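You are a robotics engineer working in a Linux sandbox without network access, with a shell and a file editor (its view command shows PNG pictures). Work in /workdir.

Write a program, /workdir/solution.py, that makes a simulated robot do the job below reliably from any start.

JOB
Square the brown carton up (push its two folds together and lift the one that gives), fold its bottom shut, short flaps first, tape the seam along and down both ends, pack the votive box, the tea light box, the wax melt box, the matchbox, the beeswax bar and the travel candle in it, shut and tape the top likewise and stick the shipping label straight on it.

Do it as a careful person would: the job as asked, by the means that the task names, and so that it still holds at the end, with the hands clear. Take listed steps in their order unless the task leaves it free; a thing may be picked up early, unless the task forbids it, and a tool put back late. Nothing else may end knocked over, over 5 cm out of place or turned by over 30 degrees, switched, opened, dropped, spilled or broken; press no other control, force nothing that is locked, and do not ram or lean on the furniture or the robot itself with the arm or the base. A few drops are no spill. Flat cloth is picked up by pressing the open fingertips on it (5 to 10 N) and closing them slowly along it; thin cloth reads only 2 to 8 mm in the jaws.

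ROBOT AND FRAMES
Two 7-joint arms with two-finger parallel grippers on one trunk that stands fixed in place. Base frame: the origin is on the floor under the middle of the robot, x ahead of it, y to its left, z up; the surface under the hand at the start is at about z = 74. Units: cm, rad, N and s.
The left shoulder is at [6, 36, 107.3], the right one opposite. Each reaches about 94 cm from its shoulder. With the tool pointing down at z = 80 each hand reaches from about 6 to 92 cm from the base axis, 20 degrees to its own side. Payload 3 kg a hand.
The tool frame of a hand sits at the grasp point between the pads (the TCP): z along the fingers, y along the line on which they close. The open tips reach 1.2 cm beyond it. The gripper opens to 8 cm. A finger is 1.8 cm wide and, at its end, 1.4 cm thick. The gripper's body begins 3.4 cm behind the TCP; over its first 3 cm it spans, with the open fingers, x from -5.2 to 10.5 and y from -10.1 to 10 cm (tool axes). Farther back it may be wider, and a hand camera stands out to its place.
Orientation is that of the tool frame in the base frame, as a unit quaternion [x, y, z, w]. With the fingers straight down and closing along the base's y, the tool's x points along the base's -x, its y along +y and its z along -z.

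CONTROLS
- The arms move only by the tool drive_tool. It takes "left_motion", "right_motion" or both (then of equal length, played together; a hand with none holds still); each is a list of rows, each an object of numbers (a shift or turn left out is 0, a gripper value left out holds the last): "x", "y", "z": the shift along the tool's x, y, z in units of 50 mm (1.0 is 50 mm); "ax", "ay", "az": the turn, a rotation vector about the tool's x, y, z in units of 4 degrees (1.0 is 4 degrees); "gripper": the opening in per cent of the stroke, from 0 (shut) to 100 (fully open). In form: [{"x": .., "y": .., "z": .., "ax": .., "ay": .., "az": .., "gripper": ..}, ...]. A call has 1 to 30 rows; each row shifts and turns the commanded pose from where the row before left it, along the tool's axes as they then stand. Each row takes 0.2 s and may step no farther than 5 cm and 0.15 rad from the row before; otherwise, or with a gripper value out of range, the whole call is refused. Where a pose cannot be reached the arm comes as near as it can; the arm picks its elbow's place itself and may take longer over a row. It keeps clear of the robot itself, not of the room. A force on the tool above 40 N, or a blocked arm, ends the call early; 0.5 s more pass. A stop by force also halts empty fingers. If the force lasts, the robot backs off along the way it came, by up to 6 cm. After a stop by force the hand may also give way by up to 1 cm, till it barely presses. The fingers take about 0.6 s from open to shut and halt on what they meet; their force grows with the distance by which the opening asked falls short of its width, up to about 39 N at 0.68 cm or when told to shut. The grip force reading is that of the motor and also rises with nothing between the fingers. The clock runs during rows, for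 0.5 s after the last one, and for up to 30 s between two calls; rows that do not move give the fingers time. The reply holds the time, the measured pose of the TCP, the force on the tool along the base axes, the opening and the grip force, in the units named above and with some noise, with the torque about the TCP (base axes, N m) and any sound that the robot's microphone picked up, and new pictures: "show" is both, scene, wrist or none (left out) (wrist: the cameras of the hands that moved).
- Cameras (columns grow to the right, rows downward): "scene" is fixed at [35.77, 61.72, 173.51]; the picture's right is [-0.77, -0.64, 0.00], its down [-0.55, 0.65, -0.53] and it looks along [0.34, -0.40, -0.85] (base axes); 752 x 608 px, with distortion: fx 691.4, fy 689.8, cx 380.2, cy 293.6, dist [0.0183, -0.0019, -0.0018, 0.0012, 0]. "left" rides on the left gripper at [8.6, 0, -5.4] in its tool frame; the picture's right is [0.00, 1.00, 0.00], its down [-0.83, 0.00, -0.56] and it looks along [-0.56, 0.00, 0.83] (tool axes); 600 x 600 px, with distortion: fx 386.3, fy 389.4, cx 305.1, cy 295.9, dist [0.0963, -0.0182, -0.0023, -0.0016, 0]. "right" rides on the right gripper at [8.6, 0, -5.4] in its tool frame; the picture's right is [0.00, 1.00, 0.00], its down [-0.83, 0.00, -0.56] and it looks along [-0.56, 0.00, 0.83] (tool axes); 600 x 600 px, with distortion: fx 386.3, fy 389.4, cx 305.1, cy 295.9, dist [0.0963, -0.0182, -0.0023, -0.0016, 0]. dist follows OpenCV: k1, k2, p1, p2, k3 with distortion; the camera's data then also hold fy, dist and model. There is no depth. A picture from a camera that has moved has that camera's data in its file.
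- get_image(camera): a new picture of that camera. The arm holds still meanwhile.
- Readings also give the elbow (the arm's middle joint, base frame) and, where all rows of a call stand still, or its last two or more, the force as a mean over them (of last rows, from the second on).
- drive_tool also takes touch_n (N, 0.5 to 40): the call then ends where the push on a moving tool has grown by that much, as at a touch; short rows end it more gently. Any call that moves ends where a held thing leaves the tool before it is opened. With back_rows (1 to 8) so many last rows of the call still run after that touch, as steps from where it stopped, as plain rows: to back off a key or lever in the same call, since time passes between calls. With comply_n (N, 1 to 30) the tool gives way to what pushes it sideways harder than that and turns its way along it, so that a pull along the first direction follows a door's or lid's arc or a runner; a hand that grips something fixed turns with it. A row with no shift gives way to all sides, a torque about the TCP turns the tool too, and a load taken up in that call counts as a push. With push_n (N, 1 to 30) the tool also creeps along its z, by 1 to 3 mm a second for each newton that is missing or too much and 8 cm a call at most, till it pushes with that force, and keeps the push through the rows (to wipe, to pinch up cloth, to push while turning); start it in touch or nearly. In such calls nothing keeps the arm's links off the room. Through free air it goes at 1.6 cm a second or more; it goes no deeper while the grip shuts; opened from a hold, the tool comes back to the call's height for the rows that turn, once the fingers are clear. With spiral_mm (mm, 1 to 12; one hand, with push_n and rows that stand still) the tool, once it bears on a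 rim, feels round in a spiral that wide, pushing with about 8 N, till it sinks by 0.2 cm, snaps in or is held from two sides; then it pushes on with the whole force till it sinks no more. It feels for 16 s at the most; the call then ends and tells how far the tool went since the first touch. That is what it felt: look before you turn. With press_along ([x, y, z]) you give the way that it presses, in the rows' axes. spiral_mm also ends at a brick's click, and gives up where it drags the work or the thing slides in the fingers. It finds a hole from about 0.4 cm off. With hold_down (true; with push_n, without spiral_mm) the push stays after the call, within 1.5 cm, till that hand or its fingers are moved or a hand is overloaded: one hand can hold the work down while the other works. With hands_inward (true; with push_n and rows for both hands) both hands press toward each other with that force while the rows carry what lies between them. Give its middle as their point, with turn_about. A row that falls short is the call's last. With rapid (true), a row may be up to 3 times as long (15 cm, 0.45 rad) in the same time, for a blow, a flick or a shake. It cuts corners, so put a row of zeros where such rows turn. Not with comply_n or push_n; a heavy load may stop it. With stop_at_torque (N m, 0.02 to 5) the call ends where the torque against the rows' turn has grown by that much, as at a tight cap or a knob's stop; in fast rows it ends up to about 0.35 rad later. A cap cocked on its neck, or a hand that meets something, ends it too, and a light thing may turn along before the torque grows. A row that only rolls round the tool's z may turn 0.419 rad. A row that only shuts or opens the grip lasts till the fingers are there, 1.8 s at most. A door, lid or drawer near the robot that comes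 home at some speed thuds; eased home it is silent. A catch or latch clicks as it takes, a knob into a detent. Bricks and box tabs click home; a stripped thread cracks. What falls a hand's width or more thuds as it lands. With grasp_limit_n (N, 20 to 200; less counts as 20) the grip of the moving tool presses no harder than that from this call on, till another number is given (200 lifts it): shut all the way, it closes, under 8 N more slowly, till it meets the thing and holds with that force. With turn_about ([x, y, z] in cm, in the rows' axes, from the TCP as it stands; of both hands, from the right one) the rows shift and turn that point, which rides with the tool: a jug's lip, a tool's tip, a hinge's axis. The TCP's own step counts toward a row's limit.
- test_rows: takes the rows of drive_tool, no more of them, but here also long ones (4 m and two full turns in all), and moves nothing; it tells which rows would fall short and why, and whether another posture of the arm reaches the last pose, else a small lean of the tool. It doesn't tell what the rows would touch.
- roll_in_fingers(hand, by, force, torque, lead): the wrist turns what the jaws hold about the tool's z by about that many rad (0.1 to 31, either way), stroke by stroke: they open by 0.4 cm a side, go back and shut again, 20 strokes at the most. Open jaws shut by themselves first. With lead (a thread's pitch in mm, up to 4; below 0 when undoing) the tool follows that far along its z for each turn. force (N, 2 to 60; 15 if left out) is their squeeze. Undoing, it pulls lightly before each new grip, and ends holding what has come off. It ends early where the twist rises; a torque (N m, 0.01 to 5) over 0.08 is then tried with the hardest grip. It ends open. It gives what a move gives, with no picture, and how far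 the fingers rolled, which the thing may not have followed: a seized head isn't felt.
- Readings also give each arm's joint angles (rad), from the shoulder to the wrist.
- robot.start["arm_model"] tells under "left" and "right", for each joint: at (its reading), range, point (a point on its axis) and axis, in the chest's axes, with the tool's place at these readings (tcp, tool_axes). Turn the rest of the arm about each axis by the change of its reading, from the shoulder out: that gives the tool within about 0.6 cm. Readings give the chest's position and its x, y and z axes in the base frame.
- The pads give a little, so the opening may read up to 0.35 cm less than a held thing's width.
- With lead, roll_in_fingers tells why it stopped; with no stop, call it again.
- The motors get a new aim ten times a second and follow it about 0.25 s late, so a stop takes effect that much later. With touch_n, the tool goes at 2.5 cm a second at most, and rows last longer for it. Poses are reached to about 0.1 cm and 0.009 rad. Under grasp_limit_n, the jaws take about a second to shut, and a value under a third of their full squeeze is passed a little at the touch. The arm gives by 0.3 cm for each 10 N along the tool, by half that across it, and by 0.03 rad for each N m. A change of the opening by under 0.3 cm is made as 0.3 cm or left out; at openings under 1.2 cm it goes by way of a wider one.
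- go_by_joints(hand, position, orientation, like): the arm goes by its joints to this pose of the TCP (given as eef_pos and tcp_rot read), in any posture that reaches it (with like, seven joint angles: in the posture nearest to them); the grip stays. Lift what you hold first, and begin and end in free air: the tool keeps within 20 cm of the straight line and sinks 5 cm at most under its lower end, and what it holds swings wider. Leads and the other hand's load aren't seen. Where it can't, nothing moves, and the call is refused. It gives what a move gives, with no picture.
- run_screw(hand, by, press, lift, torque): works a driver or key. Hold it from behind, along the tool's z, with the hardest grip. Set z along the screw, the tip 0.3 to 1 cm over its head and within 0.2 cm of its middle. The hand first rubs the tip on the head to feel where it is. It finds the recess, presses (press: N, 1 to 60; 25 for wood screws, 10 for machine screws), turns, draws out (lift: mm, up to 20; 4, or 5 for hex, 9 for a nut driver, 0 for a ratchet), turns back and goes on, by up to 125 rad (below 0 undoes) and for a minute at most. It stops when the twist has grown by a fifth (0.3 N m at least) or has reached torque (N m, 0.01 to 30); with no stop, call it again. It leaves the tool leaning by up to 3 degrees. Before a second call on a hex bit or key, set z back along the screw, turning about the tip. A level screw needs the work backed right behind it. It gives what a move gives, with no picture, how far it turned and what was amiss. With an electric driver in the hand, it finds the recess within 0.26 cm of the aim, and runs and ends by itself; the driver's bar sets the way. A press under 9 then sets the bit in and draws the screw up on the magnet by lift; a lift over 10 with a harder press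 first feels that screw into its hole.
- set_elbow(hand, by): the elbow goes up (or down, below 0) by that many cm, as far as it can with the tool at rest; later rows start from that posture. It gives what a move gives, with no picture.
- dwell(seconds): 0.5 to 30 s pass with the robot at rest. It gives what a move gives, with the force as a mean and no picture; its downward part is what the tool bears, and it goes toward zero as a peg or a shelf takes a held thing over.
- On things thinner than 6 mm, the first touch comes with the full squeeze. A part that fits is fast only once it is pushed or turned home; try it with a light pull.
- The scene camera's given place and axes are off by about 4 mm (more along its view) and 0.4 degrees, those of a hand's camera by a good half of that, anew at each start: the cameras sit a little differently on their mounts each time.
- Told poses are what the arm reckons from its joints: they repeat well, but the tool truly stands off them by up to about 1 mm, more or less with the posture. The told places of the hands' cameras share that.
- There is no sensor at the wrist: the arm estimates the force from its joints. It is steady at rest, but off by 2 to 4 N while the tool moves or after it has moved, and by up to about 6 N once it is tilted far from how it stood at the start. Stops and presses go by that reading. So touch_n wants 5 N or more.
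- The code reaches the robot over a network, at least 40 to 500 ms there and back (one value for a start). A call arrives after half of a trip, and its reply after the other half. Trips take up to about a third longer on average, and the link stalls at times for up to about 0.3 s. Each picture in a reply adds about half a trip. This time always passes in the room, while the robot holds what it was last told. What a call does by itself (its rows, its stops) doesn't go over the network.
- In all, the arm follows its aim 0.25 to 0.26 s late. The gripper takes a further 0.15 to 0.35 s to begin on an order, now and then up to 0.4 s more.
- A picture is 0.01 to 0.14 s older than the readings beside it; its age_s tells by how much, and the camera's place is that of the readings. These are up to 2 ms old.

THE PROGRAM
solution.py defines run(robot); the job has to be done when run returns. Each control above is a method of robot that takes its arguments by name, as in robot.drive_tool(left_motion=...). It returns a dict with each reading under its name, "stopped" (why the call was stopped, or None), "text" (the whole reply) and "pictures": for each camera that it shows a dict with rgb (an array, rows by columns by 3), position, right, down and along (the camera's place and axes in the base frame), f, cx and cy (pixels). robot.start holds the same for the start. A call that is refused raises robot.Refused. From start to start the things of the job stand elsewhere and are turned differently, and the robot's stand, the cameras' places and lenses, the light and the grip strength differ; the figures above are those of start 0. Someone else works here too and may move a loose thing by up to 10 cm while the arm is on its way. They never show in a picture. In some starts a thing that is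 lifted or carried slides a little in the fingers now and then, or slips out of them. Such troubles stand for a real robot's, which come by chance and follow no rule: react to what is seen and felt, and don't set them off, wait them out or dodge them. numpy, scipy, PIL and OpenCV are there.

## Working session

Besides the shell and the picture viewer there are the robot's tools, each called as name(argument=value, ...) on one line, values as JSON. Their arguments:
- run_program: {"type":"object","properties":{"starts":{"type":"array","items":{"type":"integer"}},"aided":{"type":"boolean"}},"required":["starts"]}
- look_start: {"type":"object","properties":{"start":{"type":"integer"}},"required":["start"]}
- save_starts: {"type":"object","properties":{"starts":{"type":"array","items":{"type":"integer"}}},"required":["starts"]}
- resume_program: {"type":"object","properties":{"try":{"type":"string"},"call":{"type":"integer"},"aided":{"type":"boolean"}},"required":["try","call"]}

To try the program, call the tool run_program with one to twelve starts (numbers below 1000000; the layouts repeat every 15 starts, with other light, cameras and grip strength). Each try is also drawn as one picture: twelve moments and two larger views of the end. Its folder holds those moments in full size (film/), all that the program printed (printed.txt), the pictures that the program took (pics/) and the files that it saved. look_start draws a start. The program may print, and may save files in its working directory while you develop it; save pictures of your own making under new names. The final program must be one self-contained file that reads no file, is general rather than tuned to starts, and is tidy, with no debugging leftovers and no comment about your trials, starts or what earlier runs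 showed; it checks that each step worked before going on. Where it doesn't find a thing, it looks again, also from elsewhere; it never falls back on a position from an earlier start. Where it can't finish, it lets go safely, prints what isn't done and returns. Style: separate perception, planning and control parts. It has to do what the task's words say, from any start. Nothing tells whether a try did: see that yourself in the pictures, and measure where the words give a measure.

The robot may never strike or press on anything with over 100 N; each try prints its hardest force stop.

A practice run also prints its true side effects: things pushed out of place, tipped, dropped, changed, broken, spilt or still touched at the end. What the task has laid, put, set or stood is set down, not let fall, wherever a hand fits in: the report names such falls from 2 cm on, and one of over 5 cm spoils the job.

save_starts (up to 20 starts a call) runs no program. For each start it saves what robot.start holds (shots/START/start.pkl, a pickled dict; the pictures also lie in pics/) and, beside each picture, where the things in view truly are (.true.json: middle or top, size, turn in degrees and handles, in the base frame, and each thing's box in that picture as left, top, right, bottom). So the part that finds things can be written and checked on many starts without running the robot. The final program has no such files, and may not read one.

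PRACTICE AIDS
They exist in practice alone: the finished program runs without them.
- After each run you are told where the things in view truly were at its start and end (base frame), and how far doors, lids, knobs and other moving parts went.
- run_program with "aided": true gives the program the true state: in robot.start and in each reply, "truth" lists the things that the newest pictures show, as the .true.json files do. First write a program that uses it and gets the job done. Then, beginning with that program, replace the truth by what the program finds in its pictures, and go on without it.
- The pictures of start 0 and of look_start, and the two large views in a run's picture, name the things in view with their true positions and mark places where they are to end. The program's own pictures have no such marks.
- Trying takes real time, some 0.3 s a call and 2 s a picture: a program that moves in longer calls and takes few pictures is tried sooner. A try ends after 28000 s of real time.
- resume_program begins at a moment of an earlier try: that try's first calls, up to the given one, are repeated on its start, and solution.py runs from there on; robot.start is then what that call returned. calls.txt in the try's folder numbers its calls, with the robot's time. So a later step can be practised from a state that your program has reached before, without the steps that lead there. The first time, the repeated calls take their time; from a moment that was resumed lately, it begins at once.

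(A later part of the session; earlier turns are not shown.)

```bash
cd /workdir; ls; ls dev; cat dev/core.py
```

```text
dev
pics
runs
shots
solution.py
start0
__pycache__
a.png
b.png
clear.py
core.py
dbg.py
kin.py
layouts.py
lib.py
m.png
m2.png
mont.py
steps.py
steps_old.py
sum.py
t.py
import math

import cv2
import numpy as np
from scipy.spatial.transform import Rotation

X, Y, Z = np.eye(3)
LEFT, RIGHT = "left", "right"
TABLE = 74.0
TIP = 1.2


class Failed(Exception):
    """A step of the job could not be done."""


def unit(v):
    v = np.asarray(v, float)
    return v / np.linalg.norm(v)


def rot(axis, degrees):
    return Rotation.from_rotvec(unit(axis) * math.radians(degrees)).as_matrix()


def sin(degrees):
    return math.sin(math.radians(degrees))


def cos(degrees):
    return math.cos(math.radians(degrees))


def heading(degrees):
    return np.array([cos(degrees), sin(degrees), 0.0])


def bearing(v):
    return math.degrees(math.atan2(v[1], v[0]))


def wrap(degrees, period=360.0):
    return (degrees + period / 2) % period - period / 2


def ramp(value, start, end):
    return float(np.clip((value - start) / (end - start), 0, 1))


def tool_axes(fingers, camera):
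    """Tool frame with the fingers along one vector and the camera toward another."""
    z = unit(fingers)
    x = unit(camera - z * (z @ camera))
    return np.column_stack([x, np.cross(z, x), z])


def turn_between(a, b):
    return math.degrees(Rotation.from_matrix(a.T @ b).magnitude())


DOWN = tool_axes(-Z, -X)


class Pose:
    """A place p and an orientation R in the base frame, optionally with a jaw opening."""

    def __init__(self, p, R, jaw=None):
        self.p, self.R, self.jaw = np.asarray(p, float), R, jaw

    @staticmethod
    def placing(local, point, R, jaw=None):
        """The pose that has orientation R and puts its own point `local` at `point`."""
        return Pose(np.asarray(point, float) - R @ np.asarray(local, float), R, jaw)

    def at(self, *local):
        return self.p + self.R @ np.array(local, float)

    def local(self, point):
        return (np.asarray(point, float) - self.p) @ self.R

    def shifted(self, by):
        return Pose(self.p + by, self.R, self.jaw)

    def turned(self, axis, degrees, about):
        Q = rot(axis, degrees)
        return Pose(about + Q @ (self.p - about), Q @ self.R, self.jaw)

    def opened(self, jaw):
        return Pose(self.p, self.R, jaw)

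    def __mul__(self, other):
        return Pose(self.p + self.R @ other.p, self.R @ other.R, other.jaw)

    def inverse(self):
        return Pose(-self.p @ self.R, self.R.T)


def between(a, b, share):
    spin = Rotation.from_matrix(a.R.T @ b.R).as_rotvec()
    return Pose(a.p + (b.p - a.p) * share, a.R @ Rotation.from_rotvec(spin * share).as_matrix(), b.jaw)


class Stopped(Failed):
    """A move ended early."""


class Arms:
    """Pose-level control of both hands on top of drive_tool."""

    def __init__(self, robot):
        self.robot, self.reply, self.sounds = robot, robot.start, []
        self.aim = {hand: self.pose(hand) for hand in (LEFT, RIGHT)}

    def call(self, control, **arguments):
        """Call a control of the robot and note what the microphone picked up."""
        reply = getattr(self.robot, control)(**arguments)
        for line in reply["text"].splitlines():
            if line.startswith("heard:"):
                self.sounds += line[len("heard:"):].replace(",", " ").split()
        return reply

    def pose(self, hand):
        return Pose(self.reply[hand + "_eef_pos"], Rotation.from_quat(self.reply[hand + "_tcp_rot"]).as_matrix())

    def force(self, hand):
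        return np.array(self.reply[hand + "_force"], float)

    def torque(self, hand):
        return np.array(self.reply[hand + "_torque"], float)

    def jaw(self, hand):
        return self.reply[hand + "_gripper_width"]

    def joints(self, hand):
        return np.array(self.reply[hand + "_joint angles"], float)

    def forget_aim(self, hand):
        self.aim[hand] = self.pose(hand)

    def _rows(self, hand, poses):
        rows, last = [], self.aim[hand]
        for pose in poses:
            shift = last.local(pose.p) / 5
            spin = Rotation.from_matrix(last.R.T @ pose.R).as_rotvec() / math.radians(4)
            row = dict(zip(("x", "y", "z", "ax", "ay", "az"), map(float, np.r_[shift, spin])))
            if pose.jaw is not None:
                row["gripper"] = float(np.clip(pose.jaw * 12.5, 0, 100))
            rows.append(row)
            last = pose
        return rows

    def _fill(self, ways, step, turn):
        """Subdivide the hands' waypoints alike, so that no row is longer than asked."""
        count = max(map(len, ways.values()))
        filled, last = {hand: [] for hand in ways}, dict(self.aim)
        for k in range(count):
            goal = {hand: way[min(k, len(way) - 1)] for hand, way in ways.items()}
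            rows = max(math.ceil(max(np.linalg.norm(goal[h].p - last[h].p) / step,
                                     turn_between(last[h].R, goal[h].R) / turn, 1) - 1e-6) for h in ways)
            for hand in ways:
                filled[hand] += [between(last[hand], goal[hand], (i + 1) / rows) for i in range(rows)]
            last = goal
        return filled

    def follow(self, ways, step=4.0, turn=7.5, **options):
        """Drive each hand through its waypoints; gives why it stopped early, or None."""
        ways = self._fill(ways, step, turn)
        for first in range(0, len(next(iter(ways.values()))), 30):
            part = {hand: way[first:first + 30] for hand, way in ways.items()}
            self.reply = self.call("drive_tool", **{h + "_motion": self._rows(h, w) for h, w in part.items()}, **options)
            short = [line for line in self.reply["text"].splitlines() if "out of reach" in line]
            why = self.reply["stopped"] or (short[0] if short else None)
            for hand, way in part.items():
                self.aim[hand] = Pose(way[-1].p, way[-1].R)
                if why or "push_n" in options:
                    self.forget_aim(hand)
            if why:
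                return why
        return None

    def drive(self, ways, **options):
        """As follow, where a stop is a failure."""
        why = self.follow(ways, **options)
        if why:
            raise Stopped(why)

    def move(self, hand, *poses, **options):
        self.drive({hand: list(poses)}, **options)

    def shift(self, hand, by, **options):
        self.move(hand, self.aim[hand].shifted(by), **options)

    def press(self, hand, poses, force, toward, **options):
        """Follow the poses while pushing in a base-frame direction."""
        along = [float(v) for v in self.aim[hand].R.T @ unit(toward)]
        self.move(hand, *poses, push_n=force, press_along=along, **options)

    def settle(self, goals, tolerance=0.12):
        """In free air: take out what the hands still miss of their goals."""
        for hand in goals:
            self.forget_aim(hand)
        off = {h: [g] for h, g in goals.items()
               if np.linalg.norm(g.p - self.aim[h].p) > tolerance or turn_between(g.R, self.aim[h].R) > 0.6}
        if off:
            self.drive(off)
        for hand, goal in goals.items():
            if np.linalg.norm(goal.p - self.pose(hand).p) > 0.6 or turn_between(goal.R, self.pose(hand).R) > 3:
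                self.forget_aim(hand)
                raise Stopped(f"the {hand} hand does not reach {np.round(goal.p)}")

    def travel(self, ways, **options):
        """A move through free air that ends exactly at its goals."""
        self.drive(ways, **options)
        self.settle({hand: way[-1] for hand, way in ways.items()})

    def set_jaw(self, hand, width, **options):
        self.follow({hand: [self.aim[hand].opened(width)]}, **options)

    def rest(self, seconds=0.5):
        self.reply = self.call("dwell", seconds=seconds)

    def picture(self, camera):
        self.shot = self.call("get_image", camera=camera)
        return self.shot["pictures"][camera]


SHOULDER = {LEFT: np.array([6.0, 36.0, 107.3]), RIGHT: np.array([6.0, -36.0, 107.3])}


def spare_reach(hand, pose):
    """How much farther the arm could stretch at this pose."""
    along = pose.R[:, 2]
    wrist = pose.p - 21.0 * along - SHOULDER[hand]
    return 71.2 - math.hypot(np.linalg.norm(np.cross(wrist, along)) - 8.8, wrist @ along)


def lean(R):
    """Split a tool frame into the swing of its fingers from straight down (a rotation vector) and the camera's heading."""
    axis = np.cross(-Z, R[:, 2])
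    swing = axis * math.atan2(np.linalg.norm(axis), -R[2, 2]) / max(np.linalg.norm(axis), 1e-9)
    return swing, bearing(Rotation.from_rotvec(-swing).apply(R[:, 0]))


def wrist_roll(hand, pose):
    """About how far the last joint stands from the middle of its range, in degrees; it ends at 164."""
    middle = 135 if hand == LEFT else -135
    return wrap(lean(pose.R)[1] - bearing(pose.p - SHOULDER[hand]) - middle)


def swing_over(hand, start, goal):
    """Waypoints from one pose to another that turn the hand the way its last joint allows."""
    (swing0, camera0), (swing1, camera1) = lean(start.R), lean(goal.R)
    turn = (wrist_roll(hand, goal) + bearing(goal.p - SHOULDER[hand])
            - wrist_roll(hand, start) - bearing(start.p - SHOULDER[hand]))
    count = int(max(abs(turn), math.degrees(np.linalg.norm(swing1 - swing0))) / 22.4) + 1
    shares = np.arange(1, count + 1) / count
    return [Pose(start.p + (goal.p - start.p) * s,
                 Rotation.from_rotvec(swing0 + (swing1 - swing0) * s).as_matrix() @ tool_axes(-Z, heading(camera0 + turn * s)),
                 goal.jaw) for s in shares]
```

```bash
cd /workdir; cat dev/steps.py
```

```text
from core import *
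from dbg import *

LONG, SHORT, DEPTH, FLAP, CARD = 22.0, 16.0, 10.2, 8.0, 0.35
PARK = {LEFT: Pose([48, 42, 106], DOWN), RIGHT: Pose([48, -30, 106], DOWN)}


def sweep(start, end, step):
    """Values after `start` up to `end`, no more than `step` apart."""
    return np.linspace(start, end, math.ceil(abs(end - start) / step) + 1)[1:]


def open_folds(arms, hinge, axis, lane=0.0, slide=0.0):
    """hinge: middle of the crease between front and right wall; axis: along the tube, bottom to top."""
    across = np.cross(Z, axis)
    base = hinge * [1, 1, 0] + lane * axis
    stop = Pose(base + (LONG + 1.5) * across + (TABLE + TIP + 0.1) * Z, tool_axes(-Z, across), 0)
    push = Pose(base - (SHORT + 1.5) * across + (TABLE + TIP + 0.15) * Z, tool_axes(-Z, -across), 0)
    arms.travel({LEFT: [stop.shifted(20 * Z), stop.shifted(3 * Z)], RIGHT: [push.shifted(20 * Z), push.shifted(3 * Z)]})
    arms.drive({LEFT: [stop], RIGHT: [push]}, step=1)
    arms.shift(RIGHT, 1.2 * across, step=0.5)
    arms.press(RIGHT, [arms.aim[RIGHT]] * 12, 29, across)
    arms.press(RIGHT, [arms.aim[RIGHT].shifted(2 * Z)], 29, across, step=0.15)

    def swing(start, end, force):
        def fold(angle):
            return SHORT * (sin(angle) * Z - cos(angle) * across)
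        way = [arms.aim[RIGHT].shifted(fold(a) - fold(start)) for a in sweep(start, end, 2)]
        if force:
            arms.press(RIGHT, way, force, across)
        else:
            arms.move(RIGHT, *way)

    swing(8.5, 22, 16)
    swing(22, 46, 9)
    ang(arms, 46)
    arms.shift(LEFT, 0.3 * Z, step=0.2)
    by = slide * axis - 14 * across
    arms.drive({hand: [arms.aim[hand].shifted(by)] for hand in (LEFT, RIGHT)}, step=1)
    corner = arms.aim[LEFT].at(-0.9, 0, TIP)
    arms.move(LEFT, *[arms.aim[LEFT].turned(axis, -t, corner).shifted(max(0, 1.8 * sin(t) - 0.25) * Z - 1.2 * sin(t) * across)
                      for t in np.linspace(4, 28, 7)])
    swing(48, 80, 8)
    swing(80, 92, None)
    swing(92, 46, None)
    arms.shift(RIGHT, 6 * Z - 3 * across)


def hook_pose(hinge, axis, angle, sink=0.0):
    """The right hand over the raised fold: one fingertip on the back wall, the other outside the right wall."""
    across, lean, half = np.cross(Z, axis), 20, 2.0
    fingers, closing = sin(lean) * across - cos(lean) * Z, cos(lean) * across + sin(lean) * Z
    fold = hinge + SHORT * (sin(angle) * Z - cos(angle) * across)
    inner, outer = TIP * fingers + half * closing, TIP * fingers - half * closing
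    height = fold[2] + CARD - sink - inner[2]
    drop = fold[2] - (height + outer[2])
    by_tip = -CARD / sin(angle) + drop * cos(angle) / sin(angle) - outer @ across
    by_pad = -CARD * sin(angle) - outer @ across + (drop + CARD * 0.5) * sin(lean) / cos(lean)
    return Pose(fold * [1, 1, 0] + min(by_tip, by_pad) * across + height * Z, tool_axes(fingers, -axis), 2 * half)


def set_creases(arms, hinge, axis, angle):
    """Take the raised fold over to the far side, so that the walls spring back to square."""
    across = np.cross(Z, axis)

    def arc(start, end, sink):
        return [hook_pose(hinge, axis, a, sink) for a in sweep(start, end, 2.5)]

    def pressed(start, end, force):
        off = arms.aim[RIGHT].p - hook_pose(hinge, axis, start).p
        arms.press(RIGHT, [pose.shifted(off) for pose in arc(start, end, 0)], force, -Z)

    hook = hook_pose(hinge, axis, angle, -0.3)
    arms.travel({RIGHT: [hook.shifted(8 * Z - 3 * across), hook.shifted(Z - 1.5 * across)]})
    arms.move(RIGHT, hook, step=0.5)
    arms.move(RIGHT, *arc(angle, 60, -0.1), *arc(60, 78, 0.1))
    arms.press(RIGHT, [arms.aim[RIGHT]] * 6, 22, -Z)
    arms.shift(LEFT, 2.0 * across + 0.3 * Z, step=0.5)
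    pressed(78, 94, 22)
    ang(arms, 94)
    arms.move(LEFT, arms.aim[LEFT].shifted(2 * across + 6 * Z), arms.aim[LEFT].shifted(12 * across + 14 * Z), PARK[LEFT])
    pressed(94, 105, 12)
    arms.move(RIGHT, *arc(105, 120, 0.1), *arc(120, 137, 0))
    ang(arms, 137)
    arms.move(RIGHT, *arc(137, 110, 0), *arc(110, 95, -0.2))
    arms.shift(RIGHT, Z - 2 * across, step=0.4)
    arms.shift(RIGHT, 5 * Z)


def stand_up(arms, hinge, axis, angle, place):
    """Pinch the back bottom flap of the lying tube and stand it, bottom up, at `place` (x axis = long axis)."""
    across = np.cross(Z, axis)
    crease = hinge + (LONG / 2 - SHORT * cos(angle)) * across + (SHORT * sin(angle) + CARD / 2) * Z - DEPTH / 2 * axis
    pinch = Pose(crease - (FLAP - 1.6) * axis, tool_axes(axis, -across), 5)
    arms.travel({RIGHT: [arms.aim[RIGHT].shifted(8 * Z), Pose(pinch.p - 8 * axis + 8 * Z, pinch.R, 5), pinch.shifted(-5 * axis)]})
    arms.move(RIGHT, pinch, step=1.5)
    arms.set_jaw(RIGHT, 0)
    arms.move(RIGHT, pinch.opened(None).shifted(16 * Z), step=2)
    crease = place.at(-SHORT / 2 * cos(angle), -SHORT / 2, FLAP + DEPTH)
    stood = Pose(crease + (FLAP - 1.6) * Z - CARD / 2 * place.R[:, 1], tool_axes(-Z, -place.R[:, 0]))
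    hanging = stood.turned(place.R[:, 0], 3, crease)
    arms.move(RIGHT, Pose(arms.aim[RIGHT].p, tool_axes(-Z, -across)), hanging.shifted(6 * Z), step=2, turn=6)
    arms.move(RIGHT, hanging, stood, step=1, turn=4)
    ang(arms, 'stood')
    arms.set_jaw(RIGHT, 4)
    arms.shift(RIGHT, 8 * Z)


def on_flap(crease, inward, R, angle, reach):
    """The pose whose shut fingertips touch the outer face of a flap, `reach` from its crease."""
    along, normal = cos(angle) * Z + sin(angle) * inward, sin(angle) * Z - cos(angle) * inward
    bulge = np.abs(normal @ R[:, :2]) @ [0.9, 1.4]
    return Pose.placing([0, 0, TIP], crease + reach * along + (CARD + bulge) * normal, R, 0)


def fold_short_flaps(arms, rim):
    """rim: pose in the middle of the long flaps' creases, x along the seam and away from the robot."""
    e1, e2 = rim.R[:, 0], rim.R[:, 1]

    def touch(hand, angle):
        end, tilt, yaw = (1, 14 * ramp(angle, 20, 90) - 2, 35) if hand == LEFT else (-1, 38, 30)
        R = rot(e2, end * tilt) @ tool_axes(-Z, end * (cos(yaw) * e2 + sin(yaw) * e1))
        return on_flap(rim.at(end * LONG / 2, -end * 0.8, -0.4), -end * e1, R, angle, 5.4 - 1.0 * ramp(angle, 10, 70))

    def way(hand, angles):
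        return [touch(hand, angle) for angle in angles]

    ready = {hand: touch(hand, -18) for hand in (LEFT, RIGHT)}
    arms.travel({hand: [pose.shifted(7 * Z + (18 * e2 - 3 * e1 if hand == LEFT else -18 * e2)), pose.shifted(4 * Z)] for hand, pose in ready.items()})
    arms.drive({hand: [pose] for hand, pose in ready.items()}, step=2)
    arms.drive({hand: way(hand, sweep(-18, 135, 5)) for hand in ready})
    ang(arms, 135)
    arms.drive({hand: way(hand, sweep(135, 55, 6)) for hand in ready})
    arms.drive({LEFT: [arms.aim[LEFT].shifted(8 * Z - 2 * e1)], RIGHT: [arms.aim[RIGHT].shifted(8 * Z - 10 * e1)]})


def shut_long_flaps(arms, rim):
    e1, e2 = rim.R[:, 0], rim.R[:, 1]
    hold = Pose.placing([0, 0, TIP], rim.at(0, 3.6, -0.3), rot(e1, -4) @ tool_axes(-Z, e2), 8)
    crease = rim.at(0, -SHORT / 2, 0)
    pinch = Pose(rim.at(-LONG / 2 + 0.6, -SHORT / 2 - CARD / 2, 6), tool_axes(e1, Z), 4)
    arms.travel({LEFT: [hold.shifted(14 * Z)], RIGHT: [pinch.shifted(-7 * e1 + 3 * Z)]})
    arms.move(LEFT, hold.shifted(4 * Z), hold, step=1.5)
    arms.move(RIGHT, pinch.shifted(-5 * e1), pinch, step=2)
    arms.set_jaw(RIGHT, 0)
    ang(arms, 'pinched'); jt(arms)
    pinch = pinch.opened(None)
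    arms.move(RIGHT, *[pinch.turned(e1, -a, crease) for a in sweep(0, 50, 5)])
    jt(arms)

    def straddle(angle, reach=4.2):
        touch = rim.at(-2, SHORT / 2 + CARD * cos(angle) - reach * sin(angle), reach * cos(angle) + CARD * sin(angle))
        return Pose.placing([0, 0, TIP], touch - 4 * e2, rot(e2, 18) @ tool_axes(-Z, -e1), 8)

    arms.move(LEFT, hold.shifted(12 * Z), straddle(-15).shifted(8 * Z))
    arms.move(RIGHT, *[pinch.turned(e1, -a, crease) for a in sweep(50, 73, 5)])
    arms.move(LEFT, straddle(-15), step=2)
    arms.move(LEFT, *map(straddle, sweep(-15, 72, 5)))
    arms.set_jaw(RIGHT, 1.6)
    arms.shift(RIGHT, -6 * e1, step=1.5)
    arms.move(LEFT, *map(straddle, (78, 85, 90)))
    level = Pose(arms.aim[RIGHT].p - 12 * e2 + 4 * Z, pinch.R)
    arms.move(RIGHT, level); jt(arms)
    arms.move(RIGHT, Pose(level.p + 4 * e1 - 12 * e2, rot(e2, -40) @ tool_axes(-Z, -e2))); jt(arms)
    tips = arms.aim[LEFT].at(0, 0, TIP)
    arms.press(LEFT, [arms.aim[LEFT].turned(e2, -a, tips) for a in sweep(0, 47, 4)], 20, -Z)
    arms.press(LEFT, [arms.aim[LEFT]] * 6, 25, -Z, hold_down=True)
    ang(arms, 'held')


ROLLER_RADIUS = 1.15
ROLLER = np.array([14.2, -5.1, 0.0])
GUN_GRASP = Pose(np.array([-4.2, -1.7, 1.3]) - ROLLER, DOWN)


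def gun_pose(roller, travel, slope):
    """The hand that holds the roller at a point, the handle leading and `slope` degrees above level."""
    u, v = -cos(slope) * travel - sin(slope) * Z, -sin(slope) * travel + cos(slope) * Z
    return Pose(roller, np.column_stack([u, v, np.cross(u, v)])) * GUN_GRASP


def take_gun(arms, gun):
    grasp = Pose(gun.at(*ROLLER), gun.R) * GUN_GRASP
    arms.travel({RIGHT: [grasp.opened(6).shifted(14 * Z), grasp.shifted(4 * Z)]})
    arms.move(RIGHT, grasp, step=1.5)
    rep(arms, 'at gun')
    arms.set_jaw(RIGHT, 0)
    arms.move(RIGHT, grasp.shifted(3 * Z), step=1)
    arms.move(RIGHT, grasp.shifted(26 * Z), step=2.5)
    return grasp


def tape_seam(arms, top):
    e1, e2 = top.R[:, 0], top.R[:, 1]
    end, r, tail = LONG / 2 + CARD, ROLLER_RADIUS, 6.5

    def gun(along, height, slope):
        return gun_pose(top.at(along, 0, height), -e1, slope)

    def roller():
        return top.local((arms.pose(RIGHT) * GUN_GRASP.inverse()).p)

    def log(tag):
        T=arms.torque(RIGHT)@top.R; F=arms.force(RIGHT)@top.R; h=arms.sounds; arms.sounds=[]
        print(tag,np.round(roller()[::2],2),'T%.2f'%T[1],'F',np.round(F[::2],1),'w',arms.jaw(RIGHT),' '.join(h)); return h

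    along = end + r + 0.5
    arms.travel({RIGHT: [gun(along + 2, -tail, 87).shifted(-14 * e2 + 4 * Z), gun(along + 2, -tail, 87)]}, step=2.5, turn=5)
    arms.move(RIGHT, gun(along + 1, -tail, 87), step=0.5)
    free = arms.torque(RIGHT) @ e2
    while along > end + r - 3 and free - arms.torque(RIGHT) @ e2 < 0.85:
        along -= 0.25
        arms.move(RIGHT, gun(along, -tail, 87), step=0.4)
    log('wall %.2f' % (along - end - r))
    arms.move(RIGHT, gun(along, -0.5, 87), step=0.5)
    log('edge')
    arms.move(RIGHT, gun(along, r - 0.1, 87), gun(end - 0.6, r - 0.1, 87), step=0.4)
    arms.press(RIGHT, [arms.aim[RIGHT]] * 4, 9, -Z)
    log('top')
    arms.press(RIGHT, [gun(5, roller()[2], 95)], 9, -Z, step=0.5)
    log('run')
    side = Pose.placing([0.9, 0, TIP], top.at(0, 6.3, 0), rot(e1, -35) @ tool_axes(-Z, e2), 8)
    lifted = arms.aim[LEFT].shifted(4 * Z)
    arms.move(LEFT, lifted, step=0.7)
    arms.travel({LEFT: [lifted.shifted(14 * e2 + 2 * Z), side.shifted(10 * e2 + 6 * Z), side.shifted(3 * Z)]})
    arms.move(LEFT, side.shifted(0.2 * Z), step=0.7)
    arms.press(LEFT, [arms.aim[LEFT]] * 8, 22, -Z, hold_down=True)
    log('side')
    arms.press(RIGHT, [gun(0, roller()[2], 80), gun(1 - end, roller()[2], 80)], 9, -Z, step=0.7)
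    log('end')
    height, clear = roller()[2], -end - r - 0.7
    arms.move(RIGHT, gun(-end - 0.6, height - 0.2, 80), gun(clear, height - 0.6, 80), step=0.4)
    log('out')
    arms.move(RIGHT, *[gun(clear, height - 0.6, slope) for slope in sweep(80, 0, 5)], gun(clear, -0.6, 0))
    log('level')
    arms.press(RIGHT, [arms.aim[RIGHT]] * 8, 8, e1)
    log('near')
    arms.press(RIGHT, [arms.aim[RIGHT].shifted((0.6 - tail) * Z)], 8, e1, step=0.5)
    log('down')
    along = roller()[0]
    for slope in (10, 20, 30, 40, 45, 50, 55, 60, 65, 70):
        arms.move(RIGHT, gun(along - 0.1, -tail, slope), turn=3)
        if 'snap' in log(slope): break
    arms.shift(RIGHT, -4 * e1, step=0.8)
    log('away')


def turn_over(arms, top, place):
    """Clamp the long walls and roll the carton onto its taped bottom at `place`.

    Fingertips hold only when they lie nearly flat on the wall; a hand that is pitched down more merely backs it.
    """
    depth, half, squeeze = 8.4, SHORT / 2 + CARD, -0.6
    start, end = Pose(top.at(0, 0, -depth), top.R), Pose(place.at(0, 0, depth - 0.1), place.R)

    def hands(axle, roll, left_pitch, right_pitch, gap=squeeze):
        e1, e2 = axle.R[:, 0], axle.R[:, 1]
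        left, right = tool_axes(-e2, Z), rot(e2, roll) @ tool_axes(e2, -Z)
        upper = 0.9 * Z
        return {hand: Pose.placing(upper @ R + [0, 0, TIP], axle.p + side * (half + gap) * e2 + upper, rot(e1, side * pitch) @ R, jaw)
                for hand, R, side, pitch, jaw in ((LEFT, left, 1, left_pitch, 0), (RIGHT, right, -1, right_pitch, 8))}

    def ways(*stages):
        return {hand: [hands(*stage)[hand] for stage in stages] for hand in (LEFT, RIGHT)}

    arms.travel({hand: [pose.shifted(14 * Z), pose] for hand, pose in hands(start, 0, 8, 42, 3).items()}); jt(arms)
    arms.drive(ways((start, 0, 8, 42)), step=0.5)
    ang(arms, 'clamped')
    up, over = (Pose([*axle.p[:2], TABLE + 23], axle.R) for axle in (start, end))
    arms.drive(ways((up, 0, 8, 42)), step=1.5)
    ang(arms, 'up')
    arms.drive(ways(*[(up, 0, 8, p) for p in sweep(42, 0, 4)], *[(up, 0, p, 0) for p in sweep(8, 25, 4)]))
    ang(arms, 'handed')
    arms.drive(ways(*[(between(up, over, roll / 180), roll, 25, 0) for roll in sweep(0, 180, 5)], (over, 180, 25, 4), (over, 180, 25, 9)))
    ang(arms, 'rolled'); jt(arms)
    arms.drive(ways((end.shifted(2 * Z), 180, 25, 9)), step=1.5)
    ang(arms, 'low')
    arms.drive(ways((end, 180, 25, 9)), step=0.4)
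    ang(arms, 'down')
    arms.drive(ways((end, 180, 25, 9, 3)), step=0.6)
    arms.drive(ways((end.shifted(18 * Z), 180, 25, 25, 6)))


def flare_long_flaps(arms, rim, angle):
    e1, e2 = rim.R[:, 0], rim.R[:, 1]

    def touch(hand, bend):
        side = 1 if hand == LEFT else -1
        R = rot(e1, -side * 15) @ tool_axes(-Z, side * e2)
        return on_flap(rim.at(0, side * (SHORT / 2 + CARD), 0), side * e2, R, bend, 6)

    ready = {hand: touch(hand, -8) for hand in (LEFT, RIGHT)}
    arms.travel({hand: [pose.shifted(8 * Z + 8 * pose.R[:, 0] * [1, 1, 0]), pose.shifted(4 * Z)] for hand, pose in ready.items()}); jt(arms)
    arms.drive({hand: [pose] for hand, pose in ready.items()}, step=1.5)
    for a, b in ((-8, 60), (60, 90), (90, angle)):
        arms.drive({hand: [touch(hand, bend) for bend in sweep(a, b, 5)] for hand in ready})
        ang(arms, b)
    arms.drive({hand: [touch(hand, bend) for bend in sweep(angle, angle - 65, 6)] for hand in ready})
    arms.drive({hand: [arms.aim[hand].shifted(10 * Z)] for hand in ready})
    ang(arms, 'flared')


TEA, VOTIVE, CANDLE, WAX, MATCHES, BEESWAX = ("tea light box", "votive box", "travel candle", "wax melt box",
                                              "matchbox", "beeswax bar")
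SIZE = {TEA: (8.2, 4.2, 3.4), VOTIVE: (4.8, 4.8, 4.2), CANDLE: (5.5, 5.5, 3.7),
        WAX: (8.5, 5.0, 2.8), MATCHES: (5.8, 3.8, 1.8), BEESWAX: (6.6, 3.0, 2.2)}
# Place across the carton, height over its floor, lean of the hand, and how far off the good's middle it grips.
SLOTS = {TEA: (-0.8, 0.0, 25, 2.0), VOTIVE: (3.7, 0.0, 28, 0.0), CANDLE: (-4.2, 3.4, -5, 0.0),
         WAX: (3.2, 4.2, 18, 0.0), MATCHES: (-4.0, 7.1, 0, 0.0), BEESWAX: (3.3, 7.0, 10, 0.0)}


def hand_gap(pose, jaw, points):
    """The least distance from the hand's parts to any of the points."""
    half = jaw / 2
    parts = np.array([[-2.9, 0, -11, 2.9, 10.2, -3.4], [-5.2, 0, -8.2, -2.5, 1.5, -4.5], [7.6, 0, -8.4, 11.1, 1.4, -5.1],
                      [-0.9, half, -2.4, 0.9, half + 1.4, TIP], [-1.05, half, -3.4, 1.05, half + 2.6, -1.6]])
    local = pose.local(points)
    local[:, 1] = np.abs(local[:, 1])
    beyond = np.maximum(parts[:, None, :3] - local, local - parts[:, None, 3:])
    return float((np.linalg.norm(np.maximum(beyond, 0), axis=2) + np.minimum(beyond.max(axis=2), 0)).min())


def good_points(name, good):
    length, width, height = SIZE[name]
    grid = np.array([[x, y, z] for x in np.linspace(-0.5, 0.5, 9) for y in np.linspace(-0.5, 0.5, 6) for z in (0.6, 1)])
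    if name == CANDLE:
        grid[:, :2] /= np.maximum(1, 2 * np.hypot(grid[:, 0], grid[:, 1]))[:, None]
    return good.p + (grid * [length, width, height]) @ good.R.T


def grip_on(name, tilt, offset=0.0, turn=0.0):
    """The hand in the frame of a good (origin under its middle, x along it), leaning back from its camera."""
    length, width, height = SIZE[name]
    skew = wrap(turn, 90)
    span = width if name == CANDLE or abs(wrap(turn, 180)) < 45 else length
    if name != CANDLE:
        span = span / cos(skew) + 1.8 * abs(sin(skew)) / cos(skew)
    level = max(height - 0.7, TIP * cos(tilt) + 0.9 * abs(sin(tilt)) + 0.25)
    return Pose([*(offset * heading(turn - skew))[:2], level], rot(Z, turn) @ rot(Y, -tilt) @ tool_axes(-Z, X), span + 2.0)


def square_turns(name):
    return range(0, 360, {CANDLE: 15, VOTIVE: 90}.get(name, 180))


def judge_grip(pose, obstacles):
    """Above zero where the left hand can take this grip; the larger, the more room it has."""
    jaw = min(pose.jaw, 8)
    room = min(hand_gap(pose.shifted(-back * pose.R[:, 2]), jaw, obstacles) for back in (0, 2.5))
    return min(room - 0.3, spare_reach(LEFT, pose) - 0.6, (150 - abs(wrist_roll(LEFT, pose))) / 20, 3 * (8.8 - pose.jaw), 1.0)


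def packing_grip(name, good, obstacles):
    """The turn from which the good can be taken just as it is to be set in the carton, or None."""
    tilt, offset = SLOTS[name][2:]

    def merit(turn):
        pose = good * grip_on(name, tilt, offset, turn)
        return judge_grip(pose, obstacles), -abs(wrist_roll(LEFT, pose) + 30)

    best = max(square_turns(name), key=merit)
    return grip_on(name, tilt, offset, best) if merit(best)[0] > 0 else None


def fetching_grip(name, good, obstacles):
    """The most natural grip that reaches the good at all."""
    choices = []
    for square in range(0, 360, 15 if name == CANDLE else 90):
        depth = SIZE[name][0 if square % 180 == 0 else 1]
        for skew in (0,) if name == CANDLE else (0, -12, 12, -24, 24, -34, 34):
            for tilt in range(0, 56, 5):
                for offset in (0,) if name == CANDLE else (0, 1.1 - depth / 2):
                    grip = grip_on(name, tilt, offset, square + skew)
                    pose = good * grip
                    if spare_reach(LEFT, pose) > -0.5 and grip.jaw < 9:
                        merit = judge_grip(pose, obstacles)
                        choices.append((min(merit, 0) * 8 + merit - tilt / 60 - abs(skew) / 20 - abs(offset) / 6, merit, grip))
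    return max(choices, key=lambda choice: choice[0])[1:] if choices else (-9, None)
```

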